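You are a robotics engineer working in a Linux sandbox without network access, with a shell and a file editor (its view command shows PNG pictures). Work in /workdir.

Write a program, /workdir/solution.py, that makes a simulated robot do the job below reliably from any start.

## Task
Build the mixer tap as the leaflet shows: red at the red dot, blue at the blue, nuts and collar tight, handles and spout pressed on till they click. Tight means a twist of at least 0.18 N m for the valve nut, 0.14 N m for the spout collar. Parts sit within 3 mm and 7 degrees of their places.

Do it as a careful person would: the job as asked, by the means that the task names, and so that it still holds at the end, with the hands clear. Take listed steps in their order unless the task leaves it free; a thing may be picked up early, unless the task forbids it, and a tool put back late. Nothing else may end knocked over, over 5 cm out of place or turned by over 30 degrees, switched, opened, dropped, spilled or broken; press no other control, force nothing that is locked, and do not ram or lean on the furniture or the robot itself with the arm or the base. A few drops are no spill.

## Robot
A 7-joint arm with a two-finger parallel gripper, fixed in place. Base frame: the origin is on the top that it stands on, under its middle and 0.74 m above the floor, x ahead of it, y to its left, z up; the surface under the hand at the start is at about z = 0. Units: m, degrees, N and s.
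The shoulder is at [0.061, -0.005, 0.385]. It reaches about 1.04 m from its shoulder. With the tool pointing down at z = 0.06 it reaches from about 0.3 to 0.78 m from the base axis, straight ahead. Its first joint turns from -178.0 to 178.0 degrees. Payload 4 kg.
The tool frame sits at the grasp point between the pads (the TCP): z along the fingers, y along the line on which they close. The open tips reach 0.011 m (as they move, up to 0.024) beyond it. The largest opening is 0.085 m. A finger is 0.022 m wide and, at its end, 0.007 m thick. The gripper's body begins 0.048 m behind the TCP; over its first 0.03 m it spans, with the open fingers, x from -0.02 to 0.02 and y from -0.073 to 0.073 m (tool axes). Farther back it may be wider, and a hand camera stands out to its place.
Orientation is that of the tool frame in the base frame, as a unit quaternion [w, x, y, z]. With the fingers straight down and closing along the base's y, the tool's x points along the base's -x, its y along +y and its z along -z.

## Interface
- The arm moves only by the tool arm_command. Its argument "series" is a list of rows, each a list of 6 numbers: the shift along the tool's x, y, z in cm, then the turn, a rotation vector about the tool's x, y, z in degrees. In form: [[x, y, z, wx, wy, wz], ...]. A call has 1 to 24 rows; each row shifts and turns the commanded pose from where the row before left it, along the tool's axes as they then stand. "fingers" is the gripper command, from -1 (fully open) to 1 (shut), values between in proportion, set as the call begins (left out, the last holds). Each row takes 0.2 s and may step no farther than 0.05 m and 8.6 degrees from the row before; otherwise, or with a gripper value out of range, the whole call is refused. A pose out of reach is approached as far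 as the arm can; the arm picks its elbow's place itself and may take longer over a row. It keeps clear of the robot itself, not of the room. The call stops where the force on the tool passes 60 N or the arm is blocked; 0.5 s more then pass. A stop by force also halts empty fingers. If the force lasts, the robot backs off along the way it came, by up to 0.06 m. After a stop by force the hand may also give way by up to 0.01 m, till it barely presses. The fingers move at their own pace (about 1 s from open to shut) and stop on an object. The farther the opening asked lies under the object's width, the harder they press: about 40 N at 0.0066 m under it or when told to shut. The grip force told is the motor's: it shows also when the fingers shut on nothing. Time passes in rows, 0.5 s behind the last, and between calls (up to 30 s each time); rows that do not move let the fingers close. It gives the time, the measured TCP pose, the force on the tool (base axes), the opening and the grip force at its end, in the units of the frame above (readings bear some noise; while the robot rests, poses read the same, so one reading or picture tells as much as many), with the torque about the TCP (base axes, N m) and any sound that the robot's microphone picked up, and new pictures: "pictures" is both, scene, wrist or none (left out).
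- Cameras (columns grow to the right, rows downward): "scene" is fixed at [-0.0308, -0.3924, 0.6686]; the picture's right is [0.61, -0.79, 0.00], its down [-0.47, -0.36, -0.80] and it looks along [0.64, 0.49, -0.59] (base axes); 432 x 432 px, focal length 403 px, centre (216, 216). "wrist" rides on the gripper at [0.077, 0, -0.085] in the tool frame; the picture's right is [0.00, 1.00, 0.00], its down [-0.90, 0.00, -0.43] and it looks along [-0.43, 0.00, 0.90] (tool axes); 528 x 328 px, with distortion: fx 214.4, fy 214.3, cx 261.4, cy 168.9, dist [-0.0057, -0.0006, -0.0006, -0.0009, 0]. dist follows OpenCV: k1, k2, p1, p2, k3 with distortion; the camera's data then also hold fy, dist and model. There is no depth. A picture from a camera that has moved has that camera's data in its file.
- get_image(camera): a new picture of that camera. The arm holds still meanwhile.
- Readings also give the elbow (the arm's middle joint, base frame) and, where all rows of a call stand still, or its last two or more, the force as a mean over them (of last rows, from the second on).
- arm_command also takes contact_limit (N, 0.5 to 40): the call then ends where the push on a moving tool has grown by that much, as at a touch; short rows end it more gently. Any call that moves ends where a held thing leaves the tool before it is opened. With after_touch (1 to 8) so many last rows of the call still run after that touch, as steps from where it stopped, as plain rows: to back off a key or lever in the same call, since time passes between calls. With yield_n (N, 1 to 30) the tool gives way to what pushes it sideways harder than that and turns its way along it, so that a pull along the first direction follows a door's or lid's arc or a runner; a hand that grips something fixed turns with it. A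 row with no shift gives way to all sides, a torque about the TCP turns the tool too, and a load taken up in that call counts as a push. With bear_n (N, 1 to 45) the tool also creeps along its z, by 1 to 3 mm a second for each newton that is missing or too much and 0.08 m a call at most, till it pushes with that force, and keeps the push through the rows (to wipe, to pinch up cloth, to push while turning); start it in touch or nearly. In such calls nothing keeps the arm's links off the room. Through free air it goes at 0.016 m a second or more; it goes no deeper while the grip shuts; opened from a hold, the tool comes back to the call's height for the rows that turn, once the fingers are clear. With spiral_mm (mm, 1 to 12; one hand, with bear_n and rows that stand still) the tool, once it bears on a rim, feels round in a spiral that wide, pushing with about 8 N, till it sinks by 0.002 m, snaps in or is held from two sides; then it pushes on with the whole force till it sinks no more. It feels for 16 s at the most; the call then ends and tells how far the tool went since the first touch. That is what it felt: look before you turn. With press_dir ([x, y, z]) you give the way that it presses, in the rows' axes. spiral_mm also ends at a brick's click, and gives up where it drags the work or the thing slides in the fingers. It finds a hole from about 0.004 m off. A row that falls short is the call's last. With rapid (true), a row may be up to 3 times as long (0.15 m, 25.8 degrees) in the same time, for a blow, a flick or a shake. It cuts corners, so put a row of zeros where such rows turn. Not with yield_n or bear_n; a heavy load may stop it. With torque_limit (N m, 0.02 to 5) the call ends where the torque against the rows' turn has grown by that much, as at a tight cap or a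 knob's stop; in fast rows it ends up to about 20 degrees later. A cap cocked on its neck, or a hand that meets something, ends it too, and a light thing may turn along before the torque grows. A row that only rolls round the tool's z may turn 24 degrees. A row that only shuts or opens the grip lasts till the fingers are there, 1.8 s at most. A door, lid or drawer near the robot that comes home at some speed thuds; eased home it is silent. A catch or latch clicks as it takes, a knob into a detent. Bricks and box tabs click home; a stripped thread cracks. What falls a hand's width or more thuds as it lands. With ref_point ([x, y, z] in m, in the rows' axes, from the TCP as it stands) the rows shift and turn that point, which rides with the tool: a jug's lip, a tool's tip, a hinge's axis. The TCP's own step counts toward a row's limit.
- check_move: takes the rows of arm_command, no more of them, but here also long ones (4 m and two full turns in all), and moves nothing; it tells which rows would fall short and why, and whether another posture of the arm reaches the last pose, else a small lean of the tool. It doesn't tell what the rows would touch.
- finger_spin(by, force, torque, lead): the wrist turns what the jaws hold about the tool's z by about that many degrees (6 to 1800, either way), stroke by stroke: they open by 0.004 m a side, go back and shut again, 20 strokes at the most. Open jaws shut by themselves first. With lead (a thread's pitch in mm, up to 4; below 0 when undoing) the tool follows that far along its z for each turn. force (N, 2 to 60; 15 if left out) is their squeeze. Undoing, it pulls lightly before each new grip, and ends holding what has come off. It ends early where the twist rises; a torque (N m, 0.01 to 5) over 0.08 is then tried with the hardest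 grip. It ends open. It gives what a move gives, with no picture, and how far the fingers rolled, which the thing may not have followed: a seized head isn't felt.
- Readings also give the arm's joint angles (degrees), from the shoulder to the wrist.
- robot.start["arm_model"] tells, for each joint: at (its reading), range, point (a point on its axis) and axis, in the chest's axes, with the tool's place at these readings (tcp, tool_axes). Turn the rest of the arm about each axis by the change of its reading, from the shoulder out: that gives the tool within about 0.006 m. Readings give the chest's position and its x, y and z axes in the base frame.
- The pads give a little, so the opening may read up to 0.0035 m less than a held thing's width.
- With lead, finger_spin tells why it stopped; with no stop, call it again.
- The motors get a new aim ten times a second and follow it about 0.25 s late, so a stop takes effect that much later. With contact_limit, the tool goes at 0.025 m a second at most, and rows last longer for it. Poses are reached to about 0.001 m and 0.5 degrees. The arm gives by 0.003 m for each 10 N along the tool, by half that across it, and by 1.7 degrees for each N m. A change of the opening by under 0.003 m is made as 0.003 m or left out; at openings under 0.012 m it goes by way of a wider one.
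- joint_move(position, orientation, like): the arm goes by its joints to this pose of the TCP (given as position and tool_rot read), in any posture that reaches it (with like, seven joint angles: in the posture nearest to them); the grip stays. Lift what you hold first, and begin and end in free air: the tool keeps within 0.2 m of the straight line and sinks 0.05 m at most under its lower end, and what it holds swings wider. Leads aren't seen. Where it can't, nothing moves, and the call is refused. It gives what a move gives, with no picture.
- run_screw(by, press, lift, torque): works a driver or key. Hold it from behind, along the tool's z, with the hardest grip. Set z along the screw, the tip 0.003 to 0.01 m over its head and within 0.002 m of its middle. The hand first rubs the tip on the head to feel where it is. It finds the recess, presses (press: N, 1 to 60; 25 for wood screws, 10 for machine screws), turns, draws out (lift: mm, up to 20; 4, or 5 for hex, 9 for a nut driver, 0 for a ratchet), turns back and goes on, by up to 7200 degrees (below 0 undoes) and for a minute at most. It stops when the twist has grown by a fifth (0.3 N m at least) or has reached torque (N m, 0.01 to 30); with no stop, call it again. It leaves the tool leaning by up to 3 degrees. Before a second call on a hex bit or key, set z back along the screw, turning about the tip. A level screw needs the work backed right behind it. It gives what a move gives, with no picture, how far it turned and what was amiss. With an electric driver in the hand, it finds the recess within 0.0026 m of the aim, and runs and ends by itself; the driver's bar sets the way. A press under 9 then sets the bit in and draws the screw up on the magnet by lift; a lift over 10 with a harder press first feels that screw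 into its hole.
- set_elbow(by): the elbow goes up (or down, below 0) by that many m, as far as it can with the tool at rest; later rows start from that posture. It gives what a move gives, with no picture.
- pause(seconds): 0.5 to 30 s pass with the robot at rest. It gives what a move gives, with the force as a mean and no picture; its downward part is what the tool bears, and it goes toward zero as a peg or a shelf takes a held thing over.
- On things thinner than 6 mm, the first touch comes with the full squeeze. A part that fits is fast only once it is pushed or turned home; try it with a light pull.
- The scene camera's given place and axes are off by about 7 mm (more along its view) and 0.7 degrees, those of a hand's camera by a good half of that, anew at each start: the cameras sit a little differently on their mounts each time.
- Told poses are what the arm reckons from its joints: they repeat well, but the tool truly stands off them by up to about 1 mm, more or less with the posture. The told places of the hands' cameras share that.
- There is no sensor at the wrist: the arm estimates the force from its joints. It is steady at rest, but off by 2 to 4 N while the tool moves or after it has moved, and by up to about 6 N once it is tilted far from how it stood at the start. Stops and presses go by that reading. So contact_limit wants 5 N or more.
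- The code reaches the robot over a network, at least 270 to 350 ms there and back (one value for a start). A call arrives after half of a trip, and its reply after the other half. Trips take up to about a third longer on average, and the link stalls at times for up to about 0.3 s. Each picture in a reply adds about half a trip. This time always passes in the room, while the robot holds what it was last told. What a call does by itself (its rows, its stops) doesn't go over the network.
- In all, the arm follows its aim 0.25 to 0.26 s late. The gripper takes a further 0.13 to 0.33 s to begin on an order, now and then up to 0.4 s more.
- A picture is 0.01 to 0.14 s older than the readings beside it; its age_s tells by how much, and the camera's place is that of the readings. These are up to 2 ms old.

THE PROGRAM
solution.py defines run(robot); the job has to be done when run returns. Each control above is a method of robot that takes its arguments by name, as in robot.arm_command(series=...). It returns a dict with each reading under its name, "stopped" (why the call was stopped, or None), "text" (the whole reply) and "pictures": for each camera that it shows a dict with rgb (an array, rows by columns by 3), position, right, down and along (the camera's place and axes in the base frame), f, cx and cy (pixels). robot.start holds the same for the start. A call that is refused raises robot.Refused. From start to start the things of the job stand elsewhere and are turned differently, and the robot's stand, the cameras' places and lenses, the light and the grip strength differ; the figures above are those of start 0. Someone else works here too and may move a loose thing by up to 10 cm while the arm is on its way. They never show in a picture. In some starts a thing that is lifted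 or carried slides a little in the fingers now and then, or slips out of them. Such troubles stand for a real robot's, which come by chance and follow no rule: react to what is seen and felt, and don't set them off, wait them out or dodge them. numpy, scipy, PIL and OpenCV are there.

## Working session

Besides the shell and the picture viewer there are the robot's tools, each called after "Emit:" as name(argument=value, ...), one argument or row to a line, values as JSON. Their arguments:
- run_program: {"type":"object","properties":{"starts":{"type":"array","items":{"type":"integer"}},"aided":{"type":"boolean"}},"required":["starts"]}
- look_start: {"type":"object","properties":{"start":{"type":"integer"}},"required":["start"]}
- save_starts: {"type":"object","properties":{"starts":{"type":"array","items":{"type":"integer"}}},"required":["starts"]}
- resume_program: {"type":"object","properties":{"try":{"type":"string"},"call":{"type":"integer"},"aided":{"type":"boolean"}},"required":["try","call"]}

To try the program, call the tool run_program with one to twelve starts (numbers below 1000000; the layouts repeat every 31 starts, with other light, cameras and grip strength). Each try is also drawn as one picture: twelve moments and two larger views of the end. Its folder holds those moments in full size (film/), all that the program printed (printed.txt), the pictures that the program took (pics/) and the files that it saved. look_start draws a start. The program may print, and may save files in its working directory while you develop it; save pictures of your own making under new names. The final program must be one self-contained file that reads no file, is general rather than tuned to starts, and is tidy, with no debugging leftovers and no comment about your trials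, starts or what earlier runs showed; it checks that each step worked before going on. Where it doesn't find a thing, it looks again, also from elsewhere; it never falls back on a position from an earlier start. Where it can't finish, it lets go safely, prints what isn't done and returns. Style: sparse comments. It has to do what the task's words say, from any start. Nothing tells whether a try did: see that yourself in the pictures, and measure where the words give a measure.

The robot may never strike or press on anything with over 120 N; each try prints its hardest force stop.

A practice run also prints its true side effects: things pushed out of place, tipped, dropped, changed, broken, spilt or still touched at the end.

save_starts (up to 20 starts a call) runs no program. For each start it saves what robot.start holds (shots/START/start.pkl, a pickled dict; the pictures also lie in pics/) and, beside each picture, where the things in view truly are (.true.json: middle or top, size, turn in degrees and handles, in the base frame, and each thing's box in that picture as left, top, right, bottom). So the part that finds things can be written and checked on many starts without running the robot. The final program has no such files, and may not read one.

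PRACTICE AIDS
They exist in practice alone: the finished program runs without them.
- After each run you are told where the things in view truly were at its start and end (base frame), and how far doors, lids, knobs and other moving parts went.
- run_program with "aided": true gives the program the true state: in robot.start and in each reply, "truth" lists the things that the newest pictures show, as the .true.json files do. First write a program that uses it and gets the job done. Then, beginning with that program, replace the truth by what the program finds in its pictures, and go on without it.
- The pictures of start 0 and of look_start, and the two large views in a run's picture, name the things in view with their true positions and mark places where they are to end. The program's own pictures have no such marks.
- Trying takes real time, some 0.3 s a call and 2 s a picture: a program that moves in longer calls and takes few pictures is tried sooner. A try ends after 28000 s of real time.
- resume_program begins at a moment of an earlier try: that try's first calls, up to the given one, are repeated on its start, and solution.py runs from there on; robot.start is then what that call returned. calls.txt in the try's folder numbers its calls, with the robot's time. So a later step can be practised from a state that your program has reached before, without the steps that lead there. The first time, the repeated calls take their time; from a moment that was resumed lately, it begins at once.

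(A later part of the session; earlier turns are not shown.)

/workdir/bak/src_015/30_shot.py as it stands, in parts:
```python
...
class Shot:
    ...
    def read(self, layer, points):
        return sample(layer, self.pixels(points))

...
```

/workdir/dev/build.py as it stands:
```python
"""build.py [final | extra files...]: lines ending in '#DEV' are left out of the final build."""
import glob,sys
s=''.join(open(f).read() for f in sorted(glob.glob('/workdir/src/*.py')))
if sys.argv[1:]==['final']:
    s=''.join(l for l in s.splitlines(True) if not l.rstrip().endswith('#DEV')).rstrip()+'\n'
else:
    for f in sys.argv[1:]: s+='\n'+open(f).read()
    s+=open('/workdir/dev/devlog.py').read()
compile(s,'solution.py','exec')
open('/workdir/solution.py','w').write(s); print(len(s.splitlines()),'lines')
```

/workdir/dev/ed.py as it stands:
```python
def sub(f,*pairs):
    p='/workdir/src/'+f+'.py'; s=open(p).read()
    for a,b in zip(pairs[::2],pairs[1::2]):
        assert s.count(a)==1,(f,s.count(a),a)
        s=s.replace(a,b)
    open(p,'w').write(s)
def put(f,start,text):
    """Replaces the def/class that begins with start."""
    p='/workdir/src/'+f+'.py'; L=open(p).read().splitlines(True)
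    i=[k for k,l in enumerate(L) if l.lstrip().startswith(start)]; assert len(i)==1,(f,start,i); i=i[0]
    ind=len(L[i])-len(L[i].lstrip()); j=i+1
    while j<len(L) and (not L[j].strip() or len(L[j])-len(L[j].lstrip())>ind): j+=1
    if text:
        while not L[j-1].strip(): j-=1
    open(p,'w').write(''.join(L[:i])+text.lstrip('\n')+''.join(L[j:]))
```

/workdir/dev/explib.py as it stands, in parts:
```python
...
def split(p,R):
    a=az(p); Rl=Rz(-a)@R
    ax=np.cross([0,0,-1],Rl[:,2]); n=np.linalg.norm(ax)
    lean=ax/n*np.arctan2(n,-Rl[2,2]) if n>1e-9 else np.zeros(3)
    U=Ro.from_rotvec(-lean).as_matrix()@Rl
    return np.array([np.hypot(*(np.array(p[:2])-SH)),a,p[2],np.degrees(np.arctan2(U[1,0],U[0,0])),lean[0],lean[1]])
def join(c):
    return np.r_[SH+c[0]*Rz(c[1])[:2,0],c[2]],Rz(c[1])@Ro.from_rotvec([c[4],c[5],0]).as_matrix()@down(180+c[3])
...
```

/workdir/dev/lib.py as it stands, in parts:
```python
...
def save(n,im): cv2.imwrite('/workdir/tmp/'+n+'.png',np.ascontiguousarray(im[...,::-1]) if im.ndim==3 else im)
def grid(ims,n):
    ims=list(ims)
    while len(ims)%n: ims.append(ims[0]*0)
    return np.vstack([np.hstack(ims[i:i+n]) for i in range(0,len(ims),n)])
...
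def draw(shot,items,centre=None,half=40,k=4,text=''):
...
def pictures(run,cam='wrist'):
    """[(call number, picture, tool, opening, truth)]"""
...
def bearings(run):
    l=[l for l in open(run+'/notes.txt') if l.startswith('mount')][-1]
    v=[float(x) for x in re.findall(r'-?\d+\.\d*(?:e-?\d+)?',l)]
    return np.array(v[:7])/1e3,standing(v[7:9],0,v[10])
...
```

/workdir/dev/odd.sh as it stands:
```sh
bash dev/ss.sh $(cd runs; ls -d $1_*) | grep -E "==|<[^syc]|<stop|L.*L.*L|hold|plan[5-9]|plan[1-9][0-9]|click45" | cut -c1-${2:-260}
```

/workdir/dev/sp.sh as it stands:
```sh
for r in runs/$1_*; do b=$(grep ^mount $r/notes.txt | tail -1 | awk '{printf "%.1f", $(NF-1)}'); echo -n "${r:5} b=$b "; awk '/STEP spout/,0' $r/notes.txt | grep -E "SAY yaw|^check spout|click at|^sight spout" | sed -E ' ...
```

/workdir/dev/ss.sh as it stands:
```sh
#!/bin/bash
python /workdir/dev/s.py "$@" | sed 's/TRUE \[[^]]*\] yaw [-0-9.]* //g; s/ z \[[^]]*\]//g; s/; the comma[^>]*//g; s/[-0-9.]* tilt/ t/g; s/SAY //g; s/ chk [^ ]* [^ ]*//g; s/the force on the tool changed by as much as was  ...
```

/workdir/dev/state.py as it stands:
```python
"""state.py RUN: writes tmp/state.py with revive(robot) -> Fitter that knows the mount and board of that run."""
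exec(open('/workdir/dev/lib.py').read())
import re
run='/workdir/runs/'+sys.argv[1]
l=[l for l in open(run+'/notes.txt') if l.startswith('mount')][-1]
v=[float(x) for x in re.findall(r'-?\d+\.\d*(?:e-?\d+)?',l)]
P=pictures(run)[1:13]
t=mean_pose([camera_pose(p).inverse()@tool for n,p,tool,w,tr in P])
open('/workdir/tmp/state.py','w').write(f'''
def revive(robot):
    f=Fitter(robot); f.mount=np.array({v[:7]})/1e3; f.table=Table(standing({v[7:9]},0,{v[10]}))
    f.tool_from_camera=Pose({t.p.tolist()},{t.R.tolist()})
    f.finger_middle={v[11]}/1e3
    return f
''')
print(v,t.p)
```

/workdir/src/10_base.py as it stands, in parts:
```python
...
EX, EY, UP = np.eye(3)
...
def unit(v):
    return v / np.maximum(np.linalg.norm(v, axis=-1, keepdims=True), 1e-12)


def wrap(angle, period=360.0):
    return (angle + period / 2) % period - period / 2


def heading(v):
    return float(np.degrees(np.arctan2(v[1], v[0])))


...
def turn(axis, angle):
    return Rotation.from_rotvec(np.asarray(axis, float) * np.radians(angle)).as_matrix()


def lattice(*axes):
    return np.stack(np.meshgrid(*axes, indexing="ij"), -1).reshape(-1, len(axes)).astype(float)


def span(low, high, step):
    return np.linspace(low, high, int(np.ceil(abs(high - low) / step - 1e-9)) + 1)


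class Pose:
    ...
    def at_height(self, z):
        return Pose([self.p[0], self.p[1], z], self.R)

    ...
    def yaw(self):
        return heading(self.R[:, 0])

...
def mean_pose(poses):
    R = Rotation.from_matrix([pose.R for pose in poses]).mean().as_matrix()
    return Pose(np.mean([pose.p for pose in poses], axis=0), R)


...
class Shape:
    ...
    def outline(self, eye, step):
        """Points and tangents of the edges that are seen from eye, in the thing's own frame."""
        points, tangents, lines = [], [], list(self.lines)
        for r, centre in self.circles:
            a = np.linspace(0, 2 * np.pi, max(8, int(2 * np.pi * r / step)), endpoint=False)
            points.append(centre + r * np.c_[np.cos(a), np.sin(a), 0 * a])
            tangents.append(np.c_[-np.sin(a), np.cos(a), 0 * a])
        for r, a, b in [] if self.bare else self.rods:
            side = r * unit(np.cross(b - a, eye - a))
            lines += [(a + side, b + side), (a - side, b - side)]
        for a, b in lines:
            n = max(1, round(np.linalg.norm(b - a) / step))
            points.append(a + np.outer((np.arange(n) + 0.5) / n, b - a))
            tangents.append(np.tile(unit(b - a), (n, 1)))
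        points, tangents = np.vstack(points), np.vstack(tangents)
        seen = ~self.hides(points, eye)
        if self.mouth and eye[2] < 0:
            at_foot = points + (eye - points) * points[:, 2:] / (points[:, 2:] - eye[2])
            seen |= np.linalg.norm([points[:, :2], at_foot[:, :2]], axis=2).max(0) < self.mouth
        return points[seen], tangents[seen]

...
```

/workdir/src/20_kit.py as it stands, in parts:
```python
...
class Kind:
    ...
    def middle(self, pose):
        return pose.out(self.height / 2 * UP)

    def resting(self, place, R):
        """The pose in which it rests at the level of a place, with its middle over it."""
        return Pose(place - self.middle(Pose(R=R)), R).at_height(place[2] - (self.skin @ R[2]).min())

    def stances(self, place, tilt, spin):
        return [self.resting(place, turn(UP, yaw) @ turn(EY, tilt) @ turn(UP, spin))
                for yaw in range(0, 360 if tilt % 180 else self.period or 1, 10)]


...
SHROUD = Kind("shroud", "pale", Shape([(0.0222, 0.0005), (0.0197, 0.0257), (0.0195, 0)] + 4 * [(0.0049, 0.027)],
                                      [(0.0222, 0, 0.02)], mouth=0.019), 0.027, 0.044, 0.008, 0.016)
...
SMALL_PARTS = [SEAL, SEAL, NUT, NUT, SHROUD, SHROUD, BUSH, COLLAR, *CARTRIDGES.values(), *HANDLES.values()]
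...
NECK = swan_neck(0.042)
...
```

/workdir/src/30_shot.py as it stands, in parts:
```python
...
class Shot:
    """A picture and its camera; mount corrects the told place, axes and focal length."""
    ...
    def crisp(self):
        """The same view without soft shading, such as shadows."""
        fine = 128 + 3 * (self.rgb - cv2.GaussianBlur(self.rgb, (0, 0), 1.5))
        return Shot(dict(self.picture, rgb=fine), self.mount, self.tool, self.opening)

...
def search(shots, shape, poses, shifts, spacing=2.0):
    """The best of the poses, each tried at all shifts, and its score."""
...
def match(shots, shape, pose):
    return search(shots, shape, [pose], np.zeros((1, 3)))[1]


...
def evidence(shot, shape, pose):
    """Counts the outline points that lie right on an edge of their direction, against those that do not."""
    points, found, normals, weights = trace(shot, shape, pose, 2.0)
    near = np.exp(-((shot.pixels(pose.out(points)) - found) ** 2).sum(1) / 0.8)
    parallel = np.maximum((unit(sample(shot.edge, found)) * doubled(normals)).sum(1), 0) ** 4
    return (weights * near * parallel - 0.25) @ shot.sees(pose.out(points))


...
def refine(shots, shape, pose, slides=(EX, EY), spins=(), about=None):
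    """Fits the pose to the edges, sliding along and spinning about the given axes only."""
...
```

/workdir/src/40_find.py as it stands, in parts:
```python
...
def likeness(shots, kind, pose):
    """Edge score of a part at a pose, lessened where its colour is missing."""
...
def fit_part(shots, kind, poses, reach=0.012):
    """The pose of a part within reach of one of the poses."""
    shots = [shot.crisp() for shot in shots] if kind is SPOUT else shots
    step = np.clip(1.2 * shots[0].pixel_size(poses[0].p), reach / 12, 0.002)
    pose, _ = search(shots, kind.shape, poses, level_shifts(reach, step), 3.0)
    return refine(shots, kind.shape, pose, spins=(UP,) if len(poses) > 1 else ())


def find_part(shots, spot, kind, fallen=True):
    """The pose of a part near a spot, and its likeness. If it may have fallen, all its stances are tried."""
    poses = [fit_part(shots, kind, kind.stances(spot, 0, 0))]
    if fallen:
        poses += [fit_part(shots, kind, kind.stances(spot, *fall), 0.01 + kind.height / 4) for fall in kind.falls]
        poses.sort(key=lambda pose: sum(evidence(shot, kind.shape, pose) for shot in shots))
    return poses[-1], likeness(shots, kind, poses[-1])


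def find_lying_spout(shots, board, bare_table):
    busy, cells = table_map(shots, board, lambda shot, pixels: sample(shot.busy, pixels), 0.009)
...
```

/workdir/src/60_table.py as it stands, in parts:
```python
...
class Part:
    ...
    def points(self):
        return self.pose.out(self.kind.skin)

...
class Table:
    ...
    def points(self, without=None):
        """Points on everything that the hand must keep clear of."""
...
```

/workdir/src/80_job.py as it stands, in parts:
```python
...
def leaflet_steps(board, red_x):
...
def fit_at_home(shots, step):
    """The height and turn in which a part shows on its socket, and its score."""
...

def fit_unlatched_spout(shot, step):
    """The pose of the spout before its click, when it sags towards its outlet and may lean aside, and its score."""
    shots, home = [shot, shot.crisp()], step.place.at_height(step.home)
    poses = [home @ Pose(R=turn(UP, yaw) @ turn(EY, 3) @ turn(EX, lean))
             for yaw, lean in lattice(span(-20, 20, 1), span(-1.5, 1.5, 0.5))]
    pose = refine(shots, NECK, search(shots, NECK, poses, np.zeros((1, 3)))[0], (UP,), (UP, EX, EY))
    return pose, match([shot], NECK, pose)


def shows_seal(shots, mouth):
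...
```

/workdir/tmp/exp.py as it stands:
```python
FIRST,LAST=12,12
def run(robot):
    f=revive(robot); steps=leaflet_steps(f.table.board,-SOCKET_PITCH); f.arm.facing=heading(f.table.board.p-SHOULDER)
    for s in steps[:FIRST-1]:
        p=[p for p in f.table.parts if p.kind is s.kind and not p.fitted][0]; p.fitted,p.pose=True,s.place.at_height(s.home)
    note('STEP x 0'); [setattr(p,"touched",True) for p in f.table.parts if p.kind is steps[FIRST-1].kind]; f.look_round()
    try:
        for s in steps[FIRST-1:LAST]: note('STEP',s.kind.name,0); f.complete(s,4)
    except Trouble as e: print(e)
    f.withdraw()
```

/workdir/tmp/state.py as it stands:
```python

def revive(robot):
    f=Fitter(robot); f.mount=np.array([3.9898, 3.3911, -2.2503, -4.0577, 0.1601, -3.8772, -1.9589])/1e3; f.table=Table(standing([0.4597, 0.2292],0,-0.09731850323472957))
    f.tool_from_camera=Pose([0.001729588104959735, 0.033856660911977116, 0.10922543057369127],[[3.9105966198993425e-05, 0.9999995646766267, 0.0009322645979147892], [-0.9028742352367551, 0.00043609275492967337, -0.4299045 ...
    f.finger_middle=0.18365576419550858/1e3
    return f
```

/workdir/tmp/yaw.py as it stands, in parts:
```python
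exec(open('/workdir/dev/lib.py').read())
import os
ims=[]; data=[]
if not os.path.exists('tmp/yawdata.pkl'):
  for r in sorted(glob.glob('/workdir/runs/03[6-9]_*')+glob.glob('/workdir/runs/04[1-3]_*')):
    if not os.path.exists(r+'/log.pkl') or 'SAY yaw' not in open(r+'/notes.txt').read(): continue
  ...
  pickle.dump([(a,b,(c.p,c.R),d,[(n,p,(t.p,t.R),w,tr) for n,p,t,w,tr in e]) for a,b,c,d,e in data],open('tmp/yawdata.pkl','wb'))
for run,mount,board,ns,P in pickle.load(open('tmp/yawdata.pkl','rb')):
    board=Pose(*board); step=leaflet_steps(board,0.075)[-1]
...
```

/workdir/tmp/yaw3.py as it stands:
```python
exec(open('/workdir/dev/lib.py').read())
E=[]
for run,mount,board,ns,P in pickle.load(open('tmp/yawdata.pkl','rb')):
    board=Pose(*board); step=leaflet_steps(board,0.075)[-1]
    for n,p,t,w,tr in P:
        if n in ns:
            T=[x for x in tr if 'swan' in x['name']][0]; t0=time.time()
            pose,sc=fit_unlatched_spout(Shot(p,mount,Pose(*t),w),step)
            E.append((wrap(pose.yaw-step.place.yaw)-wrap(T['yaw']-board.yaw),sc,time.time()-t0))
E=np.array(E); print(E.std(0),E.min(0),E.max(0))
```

```bash
cd /workdir; bash dev/odd.sh 048; bash dev/sp.sh 048
```

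```text
== 048_start100
seal: T L4.4 L5.4 L-0.0
red cart: <swing -70.0 0.023 0.000 0.000 lean 0> T T L15.4 L17.8 L-0.8
blue car: T L15.8 L18.0 L16.1 L-0.6
== 048_start91
seal: T <lost at socket> <after release the seal does not sit right> <the seal does not sit right> <close 0 ] yaw  t 0> T L0.2
seal: T #116heard: thud | stopped in row 1 <stopped in row 18: the held thing left the tool> <close 0 1] yaw  t 0> T L-0.2
== 048_start96
== 048_start97
== 048_start98
seal: T L4.3 L5.4 L0.6
red hand: T L8.1 L10.9 L14.9 L-0.3 click20
== 048_start99
red hand: T L0.2 click45
048_start100 b=-0.0 sight 110+90 T-159.0 t1 [e -2.9 s0.53 T2.0] [e 2.7 s0.49 T-1.0] [e 1.6 s0.52 T0.0] c20 chk 0.38/2.3 T2.0 
048_start91 b=45.0 sight -156+90 T-66.0 t1 [e -0.3 s0.77 T45.0] c20 chk 0.59/0.5 T45.0 
048_start96 b=-0.1 sight 168+90 T-102.0 t1 [e -1.9 s0.79 T2.0] [e -0.6 s0.73 T0.0] c20 chk 0.60/1.4 T-1.0 
048_start97 b=-0.1 sight 148+90 T-122.0 t1 [e -1.1 s0.64 T1.0] c20 chk 0.49/1.2 T-1.0 
048_start98 b=-0.0 sight 175+90 T-94.0 t1 [e -0.6 s0.72 T1.0] c32 chk 0.55/0.3 T1.0 
048_start99 b=0.1 sight 142+90 T-129.0 t1 [e -0.1 s0.72 T0.0] c20 chk 0.57/0.2 T1.0 
```

```bash
cd /workdir && cp -r src bak/src_048; rm tmp/yawdata.pkl; sed -i 's/04\[1-3\]_/04[1-8]_/' tmp/yaw.py; python - <<'E'
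s=open('/workdir/tmp/yaw.py').read()
exec(s[:s.index('for run,mount,board,ns,P in')])
E
cat > tmp/yaw2.py <<'E'
exec(open('/workdir/dev/lib.py').read())
E={0:[],1:[]}
def fit(shots,step,sag,spins):
    home=step.place.at_height(step.home)
    poses=[home@Pose(R=turn(UP,yaw)@turn(EY,sag)) for yaw in span(-12,12,0.5)]
    pose,_=search(shots,NECK,poses,np.zeros((1,3)))
    pose=refine(shots,NECK,pose,(UP,),[UP,pose.R[:,1],pose.R[:,0]][:spins])
    return pose,match(shots,NECK,pose)
for run,mount,board,ns,P in pickle.load(open('tmp/yawdata.pkl','rb')):
    board=Pose(*board); step=leaflet_steps(board,0.075)[-1]
    for n,p,t,w,tr in P:
        if n in ns:
            t=Pose(*t)
            s=Shot(p,mount,t,w); T=[x for x in tr if 'swan' in x['name']][0]
            F=[fit_at_home([s],step),fit_unlatched_spout(s,step),fit([s],step,3,1),fit([s],step,3,2),fit([s],step,0,2),fit([s],step,0,3),fit([s],step,3,3)]
            e=[wrap(p.yaw-step.place.yaw)-wrap(T['yaw']-board.yaw) for p,_ in F]
            E[int(abs(wrap(t.yaw-step.place.yaw))>90)].append(e+[np.mean(e[:2]),np.median([e[0],e[1],e[5]])])
for k,v in E.items(): print(k,len(v),'\n',np.sqrt(np.mean(np.square(v),0)).round(2),'\n',np.mean(v,0).round(2),'\n',np.abs(v).max(0).round(2))
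E
python tmp/yaw2.py
```

```text
0 19 
 [0.73 1.01 0.77 0.74 0.69 0.74 0.92 0.65 0.72] 
 [-0.33 -0.03 -0.37 -0.32 -0.31 -0.26 -0.44 -0.18 -0.33] 
 [1.18 1.78 1.4  1.23 1.18 1.63 1.47 1.02 1.63]
1 54 
 [1.26 0.43 1.34 1.37 1.19 0.73 0.9  0.65 0.57] 
 [-0.43  0.02 -0.5  -0.52 -0.45 -0.12 -0.24 -0.21 -0.09] 
 [2.71 1.37 3.57 3.72 2.44 4.02 5.02 1.37 2.25]
```

```bash
cd /workdir && cat > tmp/e.py <<'E'
exec(open('/workdir/dev/ed.py').read())
put('80_job','def fit_unlatched_spout','''
def fit_unlatched_spout(shot, step):
    """The pose of the spout before its click, between an upright and a sagging fit, and its score."""
    shots, home = [shot, shot.crisp()], step.place.at_height(step.home)
    poses = [home @ Pose(R=turn(UP, yaw) @ turn(EY, 3) @ turn(EX, lean))
             for yaw, lean in lattice(span(-20, 20, 1), span(-1.5, 1.5, 0.5))]
    sagging = refine(shots, NECK, search(shots, NECK, poses, np.zeros((1, 3)))[0], (UP,), (UP, EX, EY))
    return mean_pose([sagging, fit_at_home([shot], step)[0]]), match([shot], NECK, sagging)
''')
E
python tmp/e.py; python tmp/yaw3.py; ls runs/047_start91; python dev/state.py 047_start91; sed -i 's/^FIRST,LAST=.*/FIRST,LAST=10,10/' tmp/exp.py; python dev/build.py tmp/state.py tmp/exp.py; grep -nE "#62[3-6] " runs/047_start91/notes.txt | cut -c1-150
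```

```text
[0.6244 0.134  0.053 ] [-1.3854  0.3301  1.01  ] [1.0212 0.8605 1.2122]
calls.txt
film
film.png
log.pkl
notes.txt
pics
printed.txt
solution.py
[1.136, 4.8853, -5.4701, -0.3086, 3.6279, -3.1257, 6.3074, 0.4452, 0.2758, 0.0, 45.01978481533753, 0.07568660249031664] [0.0016 0.0339 0.1092]
1869 lines
830:  #623 get_i camera=wrist  
833:  #624 get_i camera=wrist  
834:  #625 get_i camera=scene  
835:  #626 arm_c series=21 fingers=-1.0 1174.2 [0.305,0.1159,0.3097] [1.5,0.7,0.3] 0.0853 0.0 tz -0.09 j[44,2,19,124,-1,54,-68] 
```

Emit:
resume_program(
  try="047_start91",
  call=626,
  aided=true,
)

```text
start 91: the program ran to its end; ended at 1455 s after 141 calls; force stops 0; side effects: none; picture: runs/049_start91/film.png
truly, at the start (base frame, m): seat seal middle [0.533, 0.015, 0.007], turned 147.0 degrees; red cartridge middle [0.564, 0.137, 0.027], turned 40.0 degrees; valve shroud middle [0.191, 0.173, 0.014], turned -135.0 degrees; seat seal middle [0.532, 0.231, 0.007], turned -134.0 degrees; blue cartridge middle [0.299, 0.055, 0.027], turned -106.0 degrees; valve shroud middle [0.66, 0.527, 0.014], turned 132.0 degrees; spout bush middle [0.626, 0.32, 0.014], turned -92.0 degrees; valve nut middle [0.396, -0.046, 0.007], turned -90.0 degrees; red tap handle middle [0.255, 0.23, 0.014], turned 144.0 degrees; valve nut middle [0.58, 0.498, 0.007], turned -142.0 degrees; blue tap handle middle [0.555, 0.569, 0.014], turned -44.0 degrees; spout collar middle [0.327, 0.294, 0.007], turned 49.0 degrees; swan spout middle [0.381, 0.391, 0.089], turned -66.0 degrees
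truly, at the end (base frame, m): red cartridge middle [0.393, 0.223, 0.081], turned 54.0 degrees; valve shroud middle [0.589, 0.092, 0.014], turned 128.0 degrees; blue cartridge middle [0.498, 0.329, 0.081], turned -78.0 degrees; valve shroud middle [0.393, 0.223, 0.074], turned 147.0 degrees; spout bush middle [0.446, 0.276, 0.061], turned -88.0 degrees; valve nut middle [0.498, 0.329, 0.071], turned -67.0 degrees; red tap handle middle [0.255, 0.23, 0.014], turned 144.0 degrees; blue tap handle middle [0.555, 0.569, 0.014], turned -44.0 degrees; spout collar middle [0.445, 0.276, 0.071], turned -45.0 degrees; swan spout middle [0.391, 0.444, 0.089], turned -136.0 degrees; spout block middle [0.424, 0.41, 0.024], turned 23.0 degrees
Trying the shroud again: the hand cannot get at the shroud.
Trying the shroud again: the shroud is not where it was.
Trying the shroud again: the hand cannot get at the shroud.
stopped in row 4: the held thing left the tool; the commanded pose is now the measured one
```

```bash
cd /workdir && grep -vE "^  #|^found [^s]|^leaflet|^block|^spout" runs/049_start91/notes.txt | awk '/^on board/{n++; if(n>2) next} !/^on board/{n=0} {print}' | cut -c1-170; grep -B8 "TROUBLE stopped" runs/049_start91/notes.txt | cut -c1-200
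cat > tmp/t.py <<'E'
exec(open('/workdir/dev/lib.py').read())
ims=[]
mount,board=bearings('/workdir/runs/047_start91')
for run in ['049_start91']:
    r='/workdir/runs/'+run; L=open(r+'/notes.txt').read().splitlines(); P={x[0]:x for x in pictures(r)}
    for i,l in enumerate(L):
        if l.startswith(('sight shroud','SAY close')):
            n=int(L[i-1].split()[0][1:]); _,p,t,w,tr=P[n]; s=Shot(p,mount,t,w)
            spot=np.array([0.584,0.162,0]) if t.p[1]<0.3 else np.array([0.467,0.38,0])
            pose,sc=find_part([s],spot,SHROUD)
            ims.append(draw(s,[(SHROUD.shape,pose)],spot+0.02*UP,45,3.5,'%d %.2f'%(n,sc)))
save('a',grid(ims,3))
E
python tmp/t.py
```

```text
STEP x 0
found shroud [0.4592 0.3902 0.022 ] -46 90 0.42
plan cost 1.3 gap 14.0 [  0.5583  42.9631   0.12   -32.9631   0.      -0.    ] [0.   0.   0.06]
SAY close 90 ] yaw 147.0 tilt 0 z [0.06, 0.087]
STEP shroud 0
SAY swing -70.0 0.029 0.015 0.000 lean 0
plan cost 1.3 gap 14.0 [  0.5471  48.5021   0.1282 -24.4663   0.      -0.    ] [0.   0.   0.06]
sight spout [0.4231 0.4096 0.006 ] [ 0.5691 -0.2229  0.    ] -156 0.67 TRUE [0.381, 0.391] yaw -66.0 tilt 1 z [0.006, 0.173]
in hand [  0.0869  -0.189  122.6093] 0.0159
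SAY get at
TROUBLE the hand cannot get at the shroud
found shroud [0.5795 0.1761 0.022 ] -75 90 0.37
plan cost 1.2 gap 14.0 [ 0.5478 17.3165  0.12    2.6835  0.     -0.    ] [0.   0.   0.06]
SAY close 90 w -165.0 tilt 90 z [-0.009, 0.053]
plan cost 14.8 gap 14.0 [ 0.5534 16.9687  0.0356 -6.0729  2.6448 24.8597] [0.   0.   0.06]
sight shroud [0.5763 0.1634 0.022 ] [8.0271 5.9729 0.    ] 11 0.26 TRUE [0.584, 0.162] yaw -165.0 tilt 90 z [-0.009, 0.053]
TROUBLE the shroud is not where it was
found shroud [0.4564 0.3876 0.022 ] -47 90 0.41
on board shroud [-0.0953  0.0191  0.036 ] 131 90 0.37
plan cost 1.2 gap 14.0 [  0.3756  38.1476   0.12   -18.1476   0.      -0.    ] [0.   0.   0.06]
SAY close 90 ] yaw 147.0 tilt 0 z [0.06, 0.087]
SAY get at
TROUBLE the hand cannot get at the shroud
found shroud [0.578  0.1762 0.022 ] -77 90 0.39
plan cost 1.2 gap 14.0 [ 0.5458 17.3808  0.12    2.6192  0.     -0.    ] [0.   0.   0.06]
SAY close 90 w -165.0 tilt 90 z [-0.009, 0.053]
plan cost 4.1 gap 14.0 [ 0.5465 15.7108  0.0333 87.5753 54.9508 -2.3269] [0.   0.   0.06]
sight shroud [0.58   0.1754 0.022 ] [ 0.7138 -1.01    0.    ] -75 0.31 TRUE [0.584, 0.162] yaw -165.0 tilt 90 z [-0.009, 0.053]
in hand [ 7.2709  0.0463 30.8272] 0.0435
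TROUBLE stopped in row 4: the held thing left the tool; the commanded pose is now the measured one
cpu 47
  #132 get_i camera=wrist  
sight shroud [0.58   0.1754 0.022 ] [ 0.7138 -1.01    0.    ] -75 0.31 TRUE [0.584, 0.162] yaw -165.0 tilt 90 z [-0.009, 0.053]
  #133 arm_c series=4 contact=8 1443.6 [0.5867,0.1469,0.0337] [2.4,1.2,-2.0] 0.058 0.0 tz 0.31 j[-18,81,-18,64,-33,67,137] 
  #134 arm_c series=1 fingers=0.247 1445.3 [0.5868,0.1468,0.0339] [2.2,1.2,-1.7] 0.0435 40.1 tz 0.3 j[-18,81,-18,64,-33,67,137] 
  #135 get_i camera=wrist  
in hand [ 7.2709  0.0463 30.8272] 0.0435
  #136 arm_c series=4 1447.5 [0.5871,0.1465,0.0913] [2.1,1.2,-2.3] 0.0319 0.1 tz 0.25 j[-18,74,-18,68,-34,69,135] stopped in row 4: the held thing left the tool; the commanded pose is now the measured
  #137 arm_c series=4 1449.2 [0.5871,0.1465,0.0913] [2.5,1.1,-1.6] 0.0319 0.1 tz 0.26 j[-18,74,-18,68,-34,69,135] 
TROUBLE stopped in row 4: the held thing left the tool; the commanded pose is now the measured one
```

View /workdir/tmp/a.png

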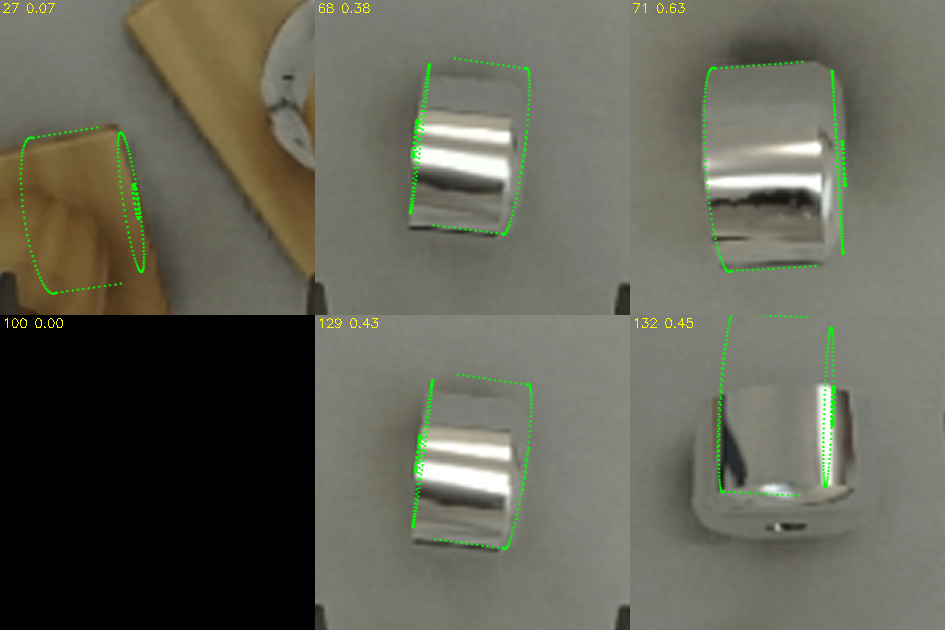

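```bash
cd /workdir && grep ^mount runs/047_start91/notes.txt >> runs/049_start91/notes.txt; python tmp/mkclose.py; cat > tmp/t.py <<'E'
exec(open('/workdir/dev/lib.py').read())
KINDS={k.name:k for k in SMALL_PARTS}
for run,n,kind,mount,spot,T,V in pickle.load(open('tmp/closedata.pkl','rb')):
    kind=KINDS[kind]; V=[Shot(p,mount,Pose(*t),w) for p,t,w in V]
    if T and T['tilt']==0 and kind is not SHROUD: continue
    o=[]
    for S in (V[1:],V[:4]):
        poses=[fit_part(S,kind,kind.stances(spot,0,0))]+[fit_part(S,kind,kind.stances(spot,*f),0.01+kind.height/4) for f in kind.falls]
        ev=[sum(evidence(s,kind.shape,p) for s in S) for p in poses]; b=poses[np.argmax(ev)]
        o.append('%3d %4d +%3d'%(round(b.tilt),heading(b.R[:,2])*(5<b.tilt<175),np.diff(sorted(ev))[-1]))
    print(run[:3],run[9:],n,kind.name[-6:],'T',T and T['tilt'],'|',' | '.join(o),'%.2f %.2f'%(likeness(V[1:],kind,b),likeness(V[:1],kind,b)))
E
python tmp/t.py > tmp/o1.txt
cat > tmp/e.py <<'E'
exec(open('/workdir/dev/ed.py').read())
sub('10_base','''            a = np.linspace(0, 2 * np.pi, max(8, int(2 * np.pi * r / step)), endpoint=False)
            points.append(centre''','''            length = 2 * r if abs(unit(eye - centre)[2]) < 0.2 else 2 * np.pi * r
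            a = np.linspace(0, 2 * np.pi, max(8, int(length / step)), endpoint=False)
            points.append(centre''')
E
python tmp/e.py; python tmp/t.py > tmp/o2.txt; paste tmp/o1.txt <(cut -d'|' -f2- tmp/o2.txt)
```

```text
66
023 1 84 seal T 90 |  90   56 + 44 |  90 -122 + 50 0.61 0.72	  90   56 + 41 |  90 -122 + 45 0.62 0.73
023 1 161 seal T 90 |  90  -73 + 25 |  90  -74 + 39 0.55 0.46	  90  -72 + 24 |  90  -74 + 39 0.60 0.61
023 1 191 seal T 90 |  90  -74 + 22 |  90  -76 + 39 0.55 0.49	  90  -73 + 21 |  90  -75 + 42 0.57 0.66
023 1 221 seal T 90 |  90  -74 + 24 |  90  -74 + 39 0.55 0.45	  90  -73 + 22 |  90  -73 + 38 0.60 0.58
023 20 82 seal T None |   0    0 + 15 |   0    0 + 27 0.39 0.45	   0    0 + 13 |   0    0 + 17 0.39 0.45
023 20 230 seal T None |   0    0 + 13 |   0    0 + 23 0.38 0.36	   0    0 +  3 |   0    0 + 12 0.38 0.36
023 20 264 seal T None |   0    0 + 19 |   0    0 + 16 0.36 0.40	   0    0 +  9 |   0    0 +  6 0.36 0.40
023 20 300 seal T None |   0    0 + 25 |   0    0 + 24 0.38 0.37	   0    0 + 20 |   0    0 + 15 0.38 0.37
023 20 336 seal T None |   0    0 + 16 |   0    0 + 18 0.38 0.37	   0    0 +  4 |   0    0 +  9 0.38 0.37
023 26 82 seal T 90 |  90   75 + 56 |  90   74 + 97 0.66 0.70	  90   74 + 42 |  90   74 + 73 0.71 0.79
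023 26 157 seal T 180 |   0    0 + 13 |   0    0 + 69 0.62 0.92	   0    0 + 13 |   0    0 + 65 0.62 0.92
023 26 216 tridge T 90 |  90 -102 + 52 |  90 -102 + 98 0.71 0.65	  90 -102 + 52 |  90 -102 +102 0.71 0.77
023 26 320 tridge T 90 |  90 -179 + 92 |  90 -178 +111 0.57 0.67	  90 -179 + 93 |  90 -178 +111 0.57 0.66
023 26 497 nut T None | 180    0 + 45 | 180    0 + 49 0.83 0.86	 180    0 + 45 | 180    0 + 49 0.83 0.86
023 26 575 nut T 180 | 180    0 + 15 | 180    0 + 29 0.84 0.84	 180    0 + 15 | 180    0 + 29 0.84 0.84
024 15 86 seal T 32 |   0    0 + 24 |   0    0 + 24 0.64 0.53	   0    0 + 10 |   0    0 + 14 0.64 0.53
024 15 156 seal T 14 |   0    0 + 29 |   0    0 + 27 0.68 0.70	   0    0 + 25 |   0    0 + 31 0.68 0.70
024 15 226 tridge T 90 |  90 -107 + 49 |  90 -105 + 81 0.50 0.57	  90 -109 + 57 |  90 -105 + 88 0.55 0.61
024 17 86 seal T 23 |   0    0 + 16 |   0    0 + 17 0.50 0.52	   0    0 + 11 |   0    0 + 12 0.50 0.52
024 17 157 seal T 45 |   0    0 + 19 |   0    0 + 13 0.60 0.47	   0    0 + 21 |   0    0 + 12 0.60 0.47
024 17 242 tridge T 90 |  90 -116 + 30 |  90 -117 + 31 0.23 0.31	  90 -116 + 41 |  90 -118 + 40 0.28 0.33
024 17 271 tridge T 90 |  90 -116 + 24 |  90 -118 + 24 0.25 0.34	  90 -116 + 34 |  90 -115 + 36 0.29 0.48
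025 23 460 shroud T 0 |   0    0 + 57 |   0    0 +117 0.67 0.71	   0    0 + 57 |   0    0 +116 0.67 0.71
037 66 335 nut T 180 | 180    0 + 14 | 180    0 + 19 0.77 0.75	 180    0 + 14 | 180    0 + 19 0.77 0.75
039 68 524 shroud T None | 180    0 + 53 | 180    0 + 82 0.60 0.60	 180    0 + 44 | 180    0 + 64 0.60 0.60
041 73 512 shroud T 0 |   0    0 +117 |   0    0 +151 0.65 0.68	   0    0 +117 |   0    0 +134 0.65 0.68
041 74 451 shroud T 0 |   0    0 +103 |   0    0 +145 0.57 0.58	   0    0 + 95 |   0    0 +104 0.57 0.58
041 76 119 tridge T 90 |  90  -88 + 50 |  90  -86 + 63 0.48 0.53	  90  -88 + 60 |  90  -86 + 78 0.55 0.64
043 79 125 tridge T 90 |  90   44 + 51 |  90   41 + 65 0.54 0.52	  90   44 + 55 |  90   45 + 87 0.62 0.68
043 79 179 tridge T 90 |  90  -18 + 39 |  90  -19 + 75 0.53 0.73	  90  -18 + 41 |  90  -19 + 76 0.58 0.73
043 79 219 tridge T 90 |  90   40 + 61 |  90   40 +123 0.54 0.63	  90   40 + 60 |  90   40 +123 0.56 0.73
043 79 285 tridge T 90 |  90 -176 + 76 |  90 -176 + 88 0.59 0.60	  90 -176 + 78 |  90 -177 + 89 0.62 0.66
047 91 538 shroud T None |  90  -46 + 73 |  90  -47 + 70 0.43 0.32	  90  -44 + 83 |  90  -47 + 94 0.46 0.27
047 91 568 shroud T 180 | 180    0 +  3 | 180    0 + 43 0.49 0.69	 180    0 +  3 | 180    0 + 35 0.49 0.69
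047 91 607 shroud T 180 | 180    0 +  4 | 180    0 + 33 0.51 0.64	 180    0 +  4 | 180    0 + 18 0.51 0.64
047 91 652 shroud T None |  90  -49 + 71 |  90  -44 + 90 0.44 0.33	  90  -47 + 72 |  90  -46 + 93 0.45 0.26
047 91 693 shroud T None |  90  -39 + 58 |  90  -47 + 71 0.41 0.42	  90  -46 + 64 |  90  -50 + 80 0.43 0.36
047 91 723 shroud T None |  90  -50 + 72 |  90  -49 + 81 0.42 0.34	  90  -49 + 72 |  90  -50 + 88 0.43 0.28
047 91 753 shroud T None |  90  -50 + 65 |  90  -48 + 77 0.44 0.33	  90  -49 + 71 |  90  -48 + 92 0.45 0.28
047 92 526 shroud T 0 |   0    0 + 61 |   0    0 + 86 0.53 0.59	   0    0 + 56 |   0    0 + 58 0.53 0.59
047 93 97 seal T None |   0    0 + 58 |   0    0 + 84 0.75 0.80	   0    0 + 47 |   0    0 + 78 0.75 0.80
047 95 426 shroud T 0 |   0    0 + 76 |   0    0 + 95 0.64 0.61	   0    0 + 50 |   0    0 + 79 0.64 0.61
047 95 464 shroud T 0 |   0    0 + 98 |   0    0 +113 0.68 0.60	   0    0 + 85 |   0    0 + 88 0.68 0.60
049 91 68 shroud T 90 |  90  -74 + 32 |  90   11 + 42 0.26 0.31	  90  -75 + 56 |  90   11 + 43 0.28 0.31
049 91 100 shroud T None |  90  135 + 72 |  90  134 + 14 0.38 0.12	  90  137 + 61 |  90  137 + 64 0.41 0.22
049 91 129 shroud T 90 |  90  -76 + 45 |  90  -76 + 21 0.42 0.35	  90  -76 + 60 |  90  -70 + 46 0.29 0.34
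```

```bash
cd /workdir && cat > tmp/e.py <<'E'
exec(open('/workdir/dev/ed.py').read())
put('40_find','def find_part','''
def find_part(shots, spot, kind, fallen=True):
    """The pose of a part near a spot, and its likeness. If it may have fallen, all its stances are tried."""
    poses = [fit_part(shots, kind, kind.stances(spot, 0, 0))]
    if fallen:
        for stances in (kind.stances(spot, *fall) for fall in kind.falls):
            poses += [fit_part(shots, kind, stances[i:i + 9], 0.01 + kind.height / 4) for i in range(0, len(stances), 9)]
        poses.sort(key=lambda pose: sum(evidence(shot, kind.shape, pose) for shot in shots))
    return poses[-1], likeness(shots, kind, poses[-1])
''')
E
python tmp/e.py; time python tmp/t.py > tmp/o3.txt; paste tmp/o2.txt <(cut -d'|' -f2- tmp/o3.txt) | grep -E "T (90|180)|shroud"
```

```text
023 1 84 seal T 90 |  90   56 + 41 |  90 -122 + 45 0.62 0.73	  90   56 + 41 |  90 -122 + 45 0.62 0.73
023 1 161 seal T 90 |  90  -72 + 24 |  90  -74 + 39 0.60 0.61	  90  -72 + 24 |  90  -74 + 39 0.60 0.61
023 1 191 seal T 90 |  90  -73 + 21 |  90  -75 + 42 0.57 0.66	  90  -73 + 21 |  90  -75 + 42 0.57 0.66
023 1 221 seal T 90 |  90  -73 + 22 |  90  -73 + 38 0.60 0.58	  90  -73 + 22 |  90  -73 + 38 0.60 0.58
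023 26 82 seal T 90 |  90   74 + 42 |  90   74 + 73 0.71 0.79	  90   74 + 42 |  90   74 + 73 0.71 0.79
023 26 157 seal T 180 |   0    0 + 13 |   0    0 + 65 0.62 0.92	   0    0 + 13 |   0    0 + 65 0.62 0.92
023 26 216 tridge T 90 |  90 -102 + 52 |  90 -102 +102 0.71 0.77	  90 -102 + 52 |  90 -102 +102 0.71 0.77
023 26 320 tridge T 90 |  90 -179 + 93 |  90 -178 +111 0.57 0.66	  90 -179 + 93 |  90 -178 +111 0.57 0.66
023 26 575 nut T 180 | 180    0 + 15 | 180    0 + 29 0.84 0.84	 180    0 + 15 | 180    0 + 29 0.84 0.84
024 15 226 tridge T 90 |  90 -109 + 57 |  90 -105 + 88 0.55 0.61	  90 -109 + 57 |  90 -105 + 88 0.55 0.61
024 17 242 tridge T 90 |  90 -116 + 41 |  90 -118 + 40 0.28 0.33	  90 -116 + 41 |  90 -118 + 40 0.28 0.33
024 17 271 tridge T 90 |  90 -116 + 34 |  90 -115 + 36 0.29 0.48	  90 -116 + 34 |  90 -115 + 36 0.29 0.48
025 23 460 shroud T 0 |   0    0 + 57 |   0    0 +116 0.67 0.71	   0    0 + 57 |   0    0 +116 0.67 0.71
037 66 335 nut T 180 | 180    0 + 14 | 180    0 + 19 0.77 0.75	 180    0 + 14 | 180    0 + 19 0.77 0.75
039 68 524 shroud T None | 180    0 + 44 | 180    0 + 64 0.60 0.60	 180    0 + 44 | 180    0 + 64 0.60 0.60
041 73 512 shroud T 0 |   0    0 +117 |   0    0 +134 0.65 0.68	   0    0 +117 |   0    0 +134 0.65 0.68
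041 74 451 shroud T 0 |   0    0 + 95 |   0    0 +104 0.57 0.58	   0    0 + 95 |   0    0 +104 0.57 0.58
041 76 119 tridge T 90 |  90  -88 + 60 |  90  -86 + 78 0.55 0.64	  90  -88 + 60 |  90  -86 + 78 0.55 0.64
043 79 125 tridge T 90 |  90   44 + 55 |  90   45 + 87 0.62 0.68	  90   44 + 55 |  90   45 + 87 0.62 0.68
043 79 179 tridge T 90 |  90  -18 + 41 |  90  -19 + 76 0.58 0.73	  90  -18 + 41 |  90  -19 + 76 0.58 0.73
043 79 219 tridge T 90 |  90   40 + 60 |  90   40 +123 0.56 0.73	  90   40 + 60 |  90   40 +123 0.56 0.73
043 79 285 tridge T 90 |  90 -176 + 78 |  90 -177 + 89 0.62 0.66	  90 -176 + 78 |  90 -177 + 89 0.62 0.66
047 91 538 shroud T None |  90  -44 + 83 |  90  -47 + 94 0.46 0.27	  90  -44 + 83 |  90  -47 + 94 0.46 0.27
047 91 568 shroud T 180 | 180    0 +  3 | 180    0 + 35 0.49 0.69	 180    0 +  3 | 180    0 + 35 0.49 0.69
047 91 607 shroud T 180 | 180    0 +  4 | 180    0 + 18 0.51 0.64	 180    0 +  4 | 180    0 + 18 0.51 0.64
047 91 652 shroud T None |  90  -47 + 72 |  90  -46 + 93 0.45 0.26	  90  -47 + 72 |  90  -46 + 93 0.45 0.26
047 91 693 shroud T None |  90  -46 + 64 |  90  -50 + 80 0.43 0.36	  90  -46 + 64 |  90  -50 + 80 0.43 0.36
047 91 723 shroud T None |  90  -49 + 72 |  90  -50 + 88 0.43 0.28	  90  -49 + 72 |  90  -50 + 88 0.43 0.28
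047 91 753 shroud T None |  90  -49 + 71 |  90  -48 + 92 0.45 0.28	  90  -49 + 71 |  90  -48 + 92 0.45 0.28
047 92 526 shroud T 0 |   0    0 + 56 |   0    0 + 58 0.53 0.59	   0    0 + 56 |   0    0 + 58 0.53 0.59
047 95 426 shroud T 0 |   0    0 + 50 |   0    0 + 79 0.64 0.61	   0    0 + 50 |   0    0 + 79 0.64 0.61
047 95 464 shroud T 0 |   0    0 + 85 |   0    0 + 88 0.68 0.60	   0    0 + 85 |   0    0 + 88 0.68 0.60
049 91 68 shroud T 90 |  90  -75 + 56 |  90   11 + 43 0.28 0.31	  90  -75 + 56 |  90   11 + 43 0.28 0.31
049 91 100 shroud T None |  90  137 + 61 |  90  137 + 64 0.41 0.22	  90  137 + 61 |  90  137 + 64 0.41 0.22
049 91 129 shroud T 90 |  90  -76 + 60 |  90  -70 + 46 0.29 0.34	  90  -76 + 60 |  90  -70 + 46 0.29 0.34
real	0m34.313s
user	0m34.243s
sys	0m0.268s
```

```bash
cd /workdir && cat > tmp/t.py <<'E'
exec(open('/workdir/dev/lib.py').read())
KINDS={k.name:k for k in SMALL_PARTS}; good=0
for run,n,kind,mount,spot,T,V in pickle.load(open('tmp/closedata.pkl','rb')):
    kind=KINDS[kind]; V=[Shot(p,mount,Pose(*t),w) for p,t,w in V]
    if not T: continue
    o=[]; bad=False
    for S in (V[1:],V[:4]):
        t0=time.time(); b,sc=find_part(S,spot,kind); e=1e3*np.hypot(*(kind.middle(b)-T['centre'])[:2])
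        o.append('%3d %4d %.2f e%.1f %.1fs'%(round(b.tilt),heading(b.R[:,2])*(5<b.tilt<175),sc,e,time.time()-t0)); bad|=abs(b.tilt-T['tilt'])>10 or e>2.5
    good+=not bad
    if bad or run[:3]=='049': print(run[:3],run[9:],n,kind.name[-6:],'T',T['tilt'],'|',' | '.join(o))
print(good)
E
python tmp/t.py
```

```text
023 26 157 seal T 180 |   0    0 0.67 e1.9 0.2s |   0    0 0.73 e0.2 0.3s
024 15 86 seal T 32 |   0    0 0.64 e1.2 0.2s |   0    0 0.62 e1.0 0.3s
024 15 156 seal T 14 |   0    0 0.67 e1.2 0.2s |   0    0 0.68 e0.5 0.3s
024 17 86 seal T 23 |   0    0 0.54 e0.7 0.2s |   0    0 0.53 e1.4 0.3s
024 17 157 seal T 45 |   0    0 0.59 e0.8 0.2s |   0    0 0.59 e1.2 0.3s
024 17 242 tridge T 90 |  90 -116 0.30 e4.1 0.4s |  90 -118 0.33 e3.8 0.4s
024 17 271 tridge T 90 |  90 -116 0.31 e3.7 0.4s |  90 -115 0.38 e5.2 0.4s
049 91 68 shroud T 90 |  90  -75 0.38 e1.3 0.4s |  90  102 0.28 e4.4 0.6s
049 91 129 shroud T 90 |  90  -76 0.44 e2.0 0.5s |  90    5 0.28 e9.6 0.6s
43
```

```bash
cd /workdir && cat > tmp/t2.py <<'E'
exec(open('/workdir/dev/lib.py').read())
ims=[]
for run,n,kind,mount,spot,T,V in pickle.load(open('tmp/closedata.pkl','rb')):
    if run[:3]!='049' or not T: continue
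    V=[Shot(p,mount,Pose(*t),w) for p,t,w in V]
    true=SHROUD.resting(np.r_[T['centre'][:2],0],turn(UP,-75)@turn(EY,90))
    for name,pose in (('true',true),('far',find_part(V[1:],spot,SHROUD)[0]),('close',find_part(V[:4],spot,SHROUD)[0])):
        print(n,name,[round(evidence(s,SHROUD.shape,pose)) for s in V],[round(match([s],SHROUD.shape,pose),2) for s in V])
        if name!='far' and n==68: ims+=[draw(s,[(SHROUD.shape,pose)],spot+0.02*UP,40 if s is V[0] else 20,3.5 if s is V[0] else 7,name) for s in V[:4]]
save('a',grid(ims,4))
E
python tmp/t2.py
```

```text
68 true [-23, -13, -13, 1, -12] [0.23, 0.07, 0.32, 0.54, 0.3]
68 far [-12, -12, -10, 4, 1] [0.38, 0.16, 0.34, 0.63, 0.4]
68 close [0, -13, -10, -20, -22] [0.47, 0.05, 0.34, 0.25, 0.15]
129 true [-20, -20, -17, -3, -10] [0.26, 0.29, 0.27, 0.49, 0.36]
129 far [-12, -15, -12, -1, -3] [0.43, 0.41, 0.25, 0.59, 0.51]
129 close [-19, -11, 13, -16, -29] [0.3, 0.2, 0.59, 0.01, 0.05]
```

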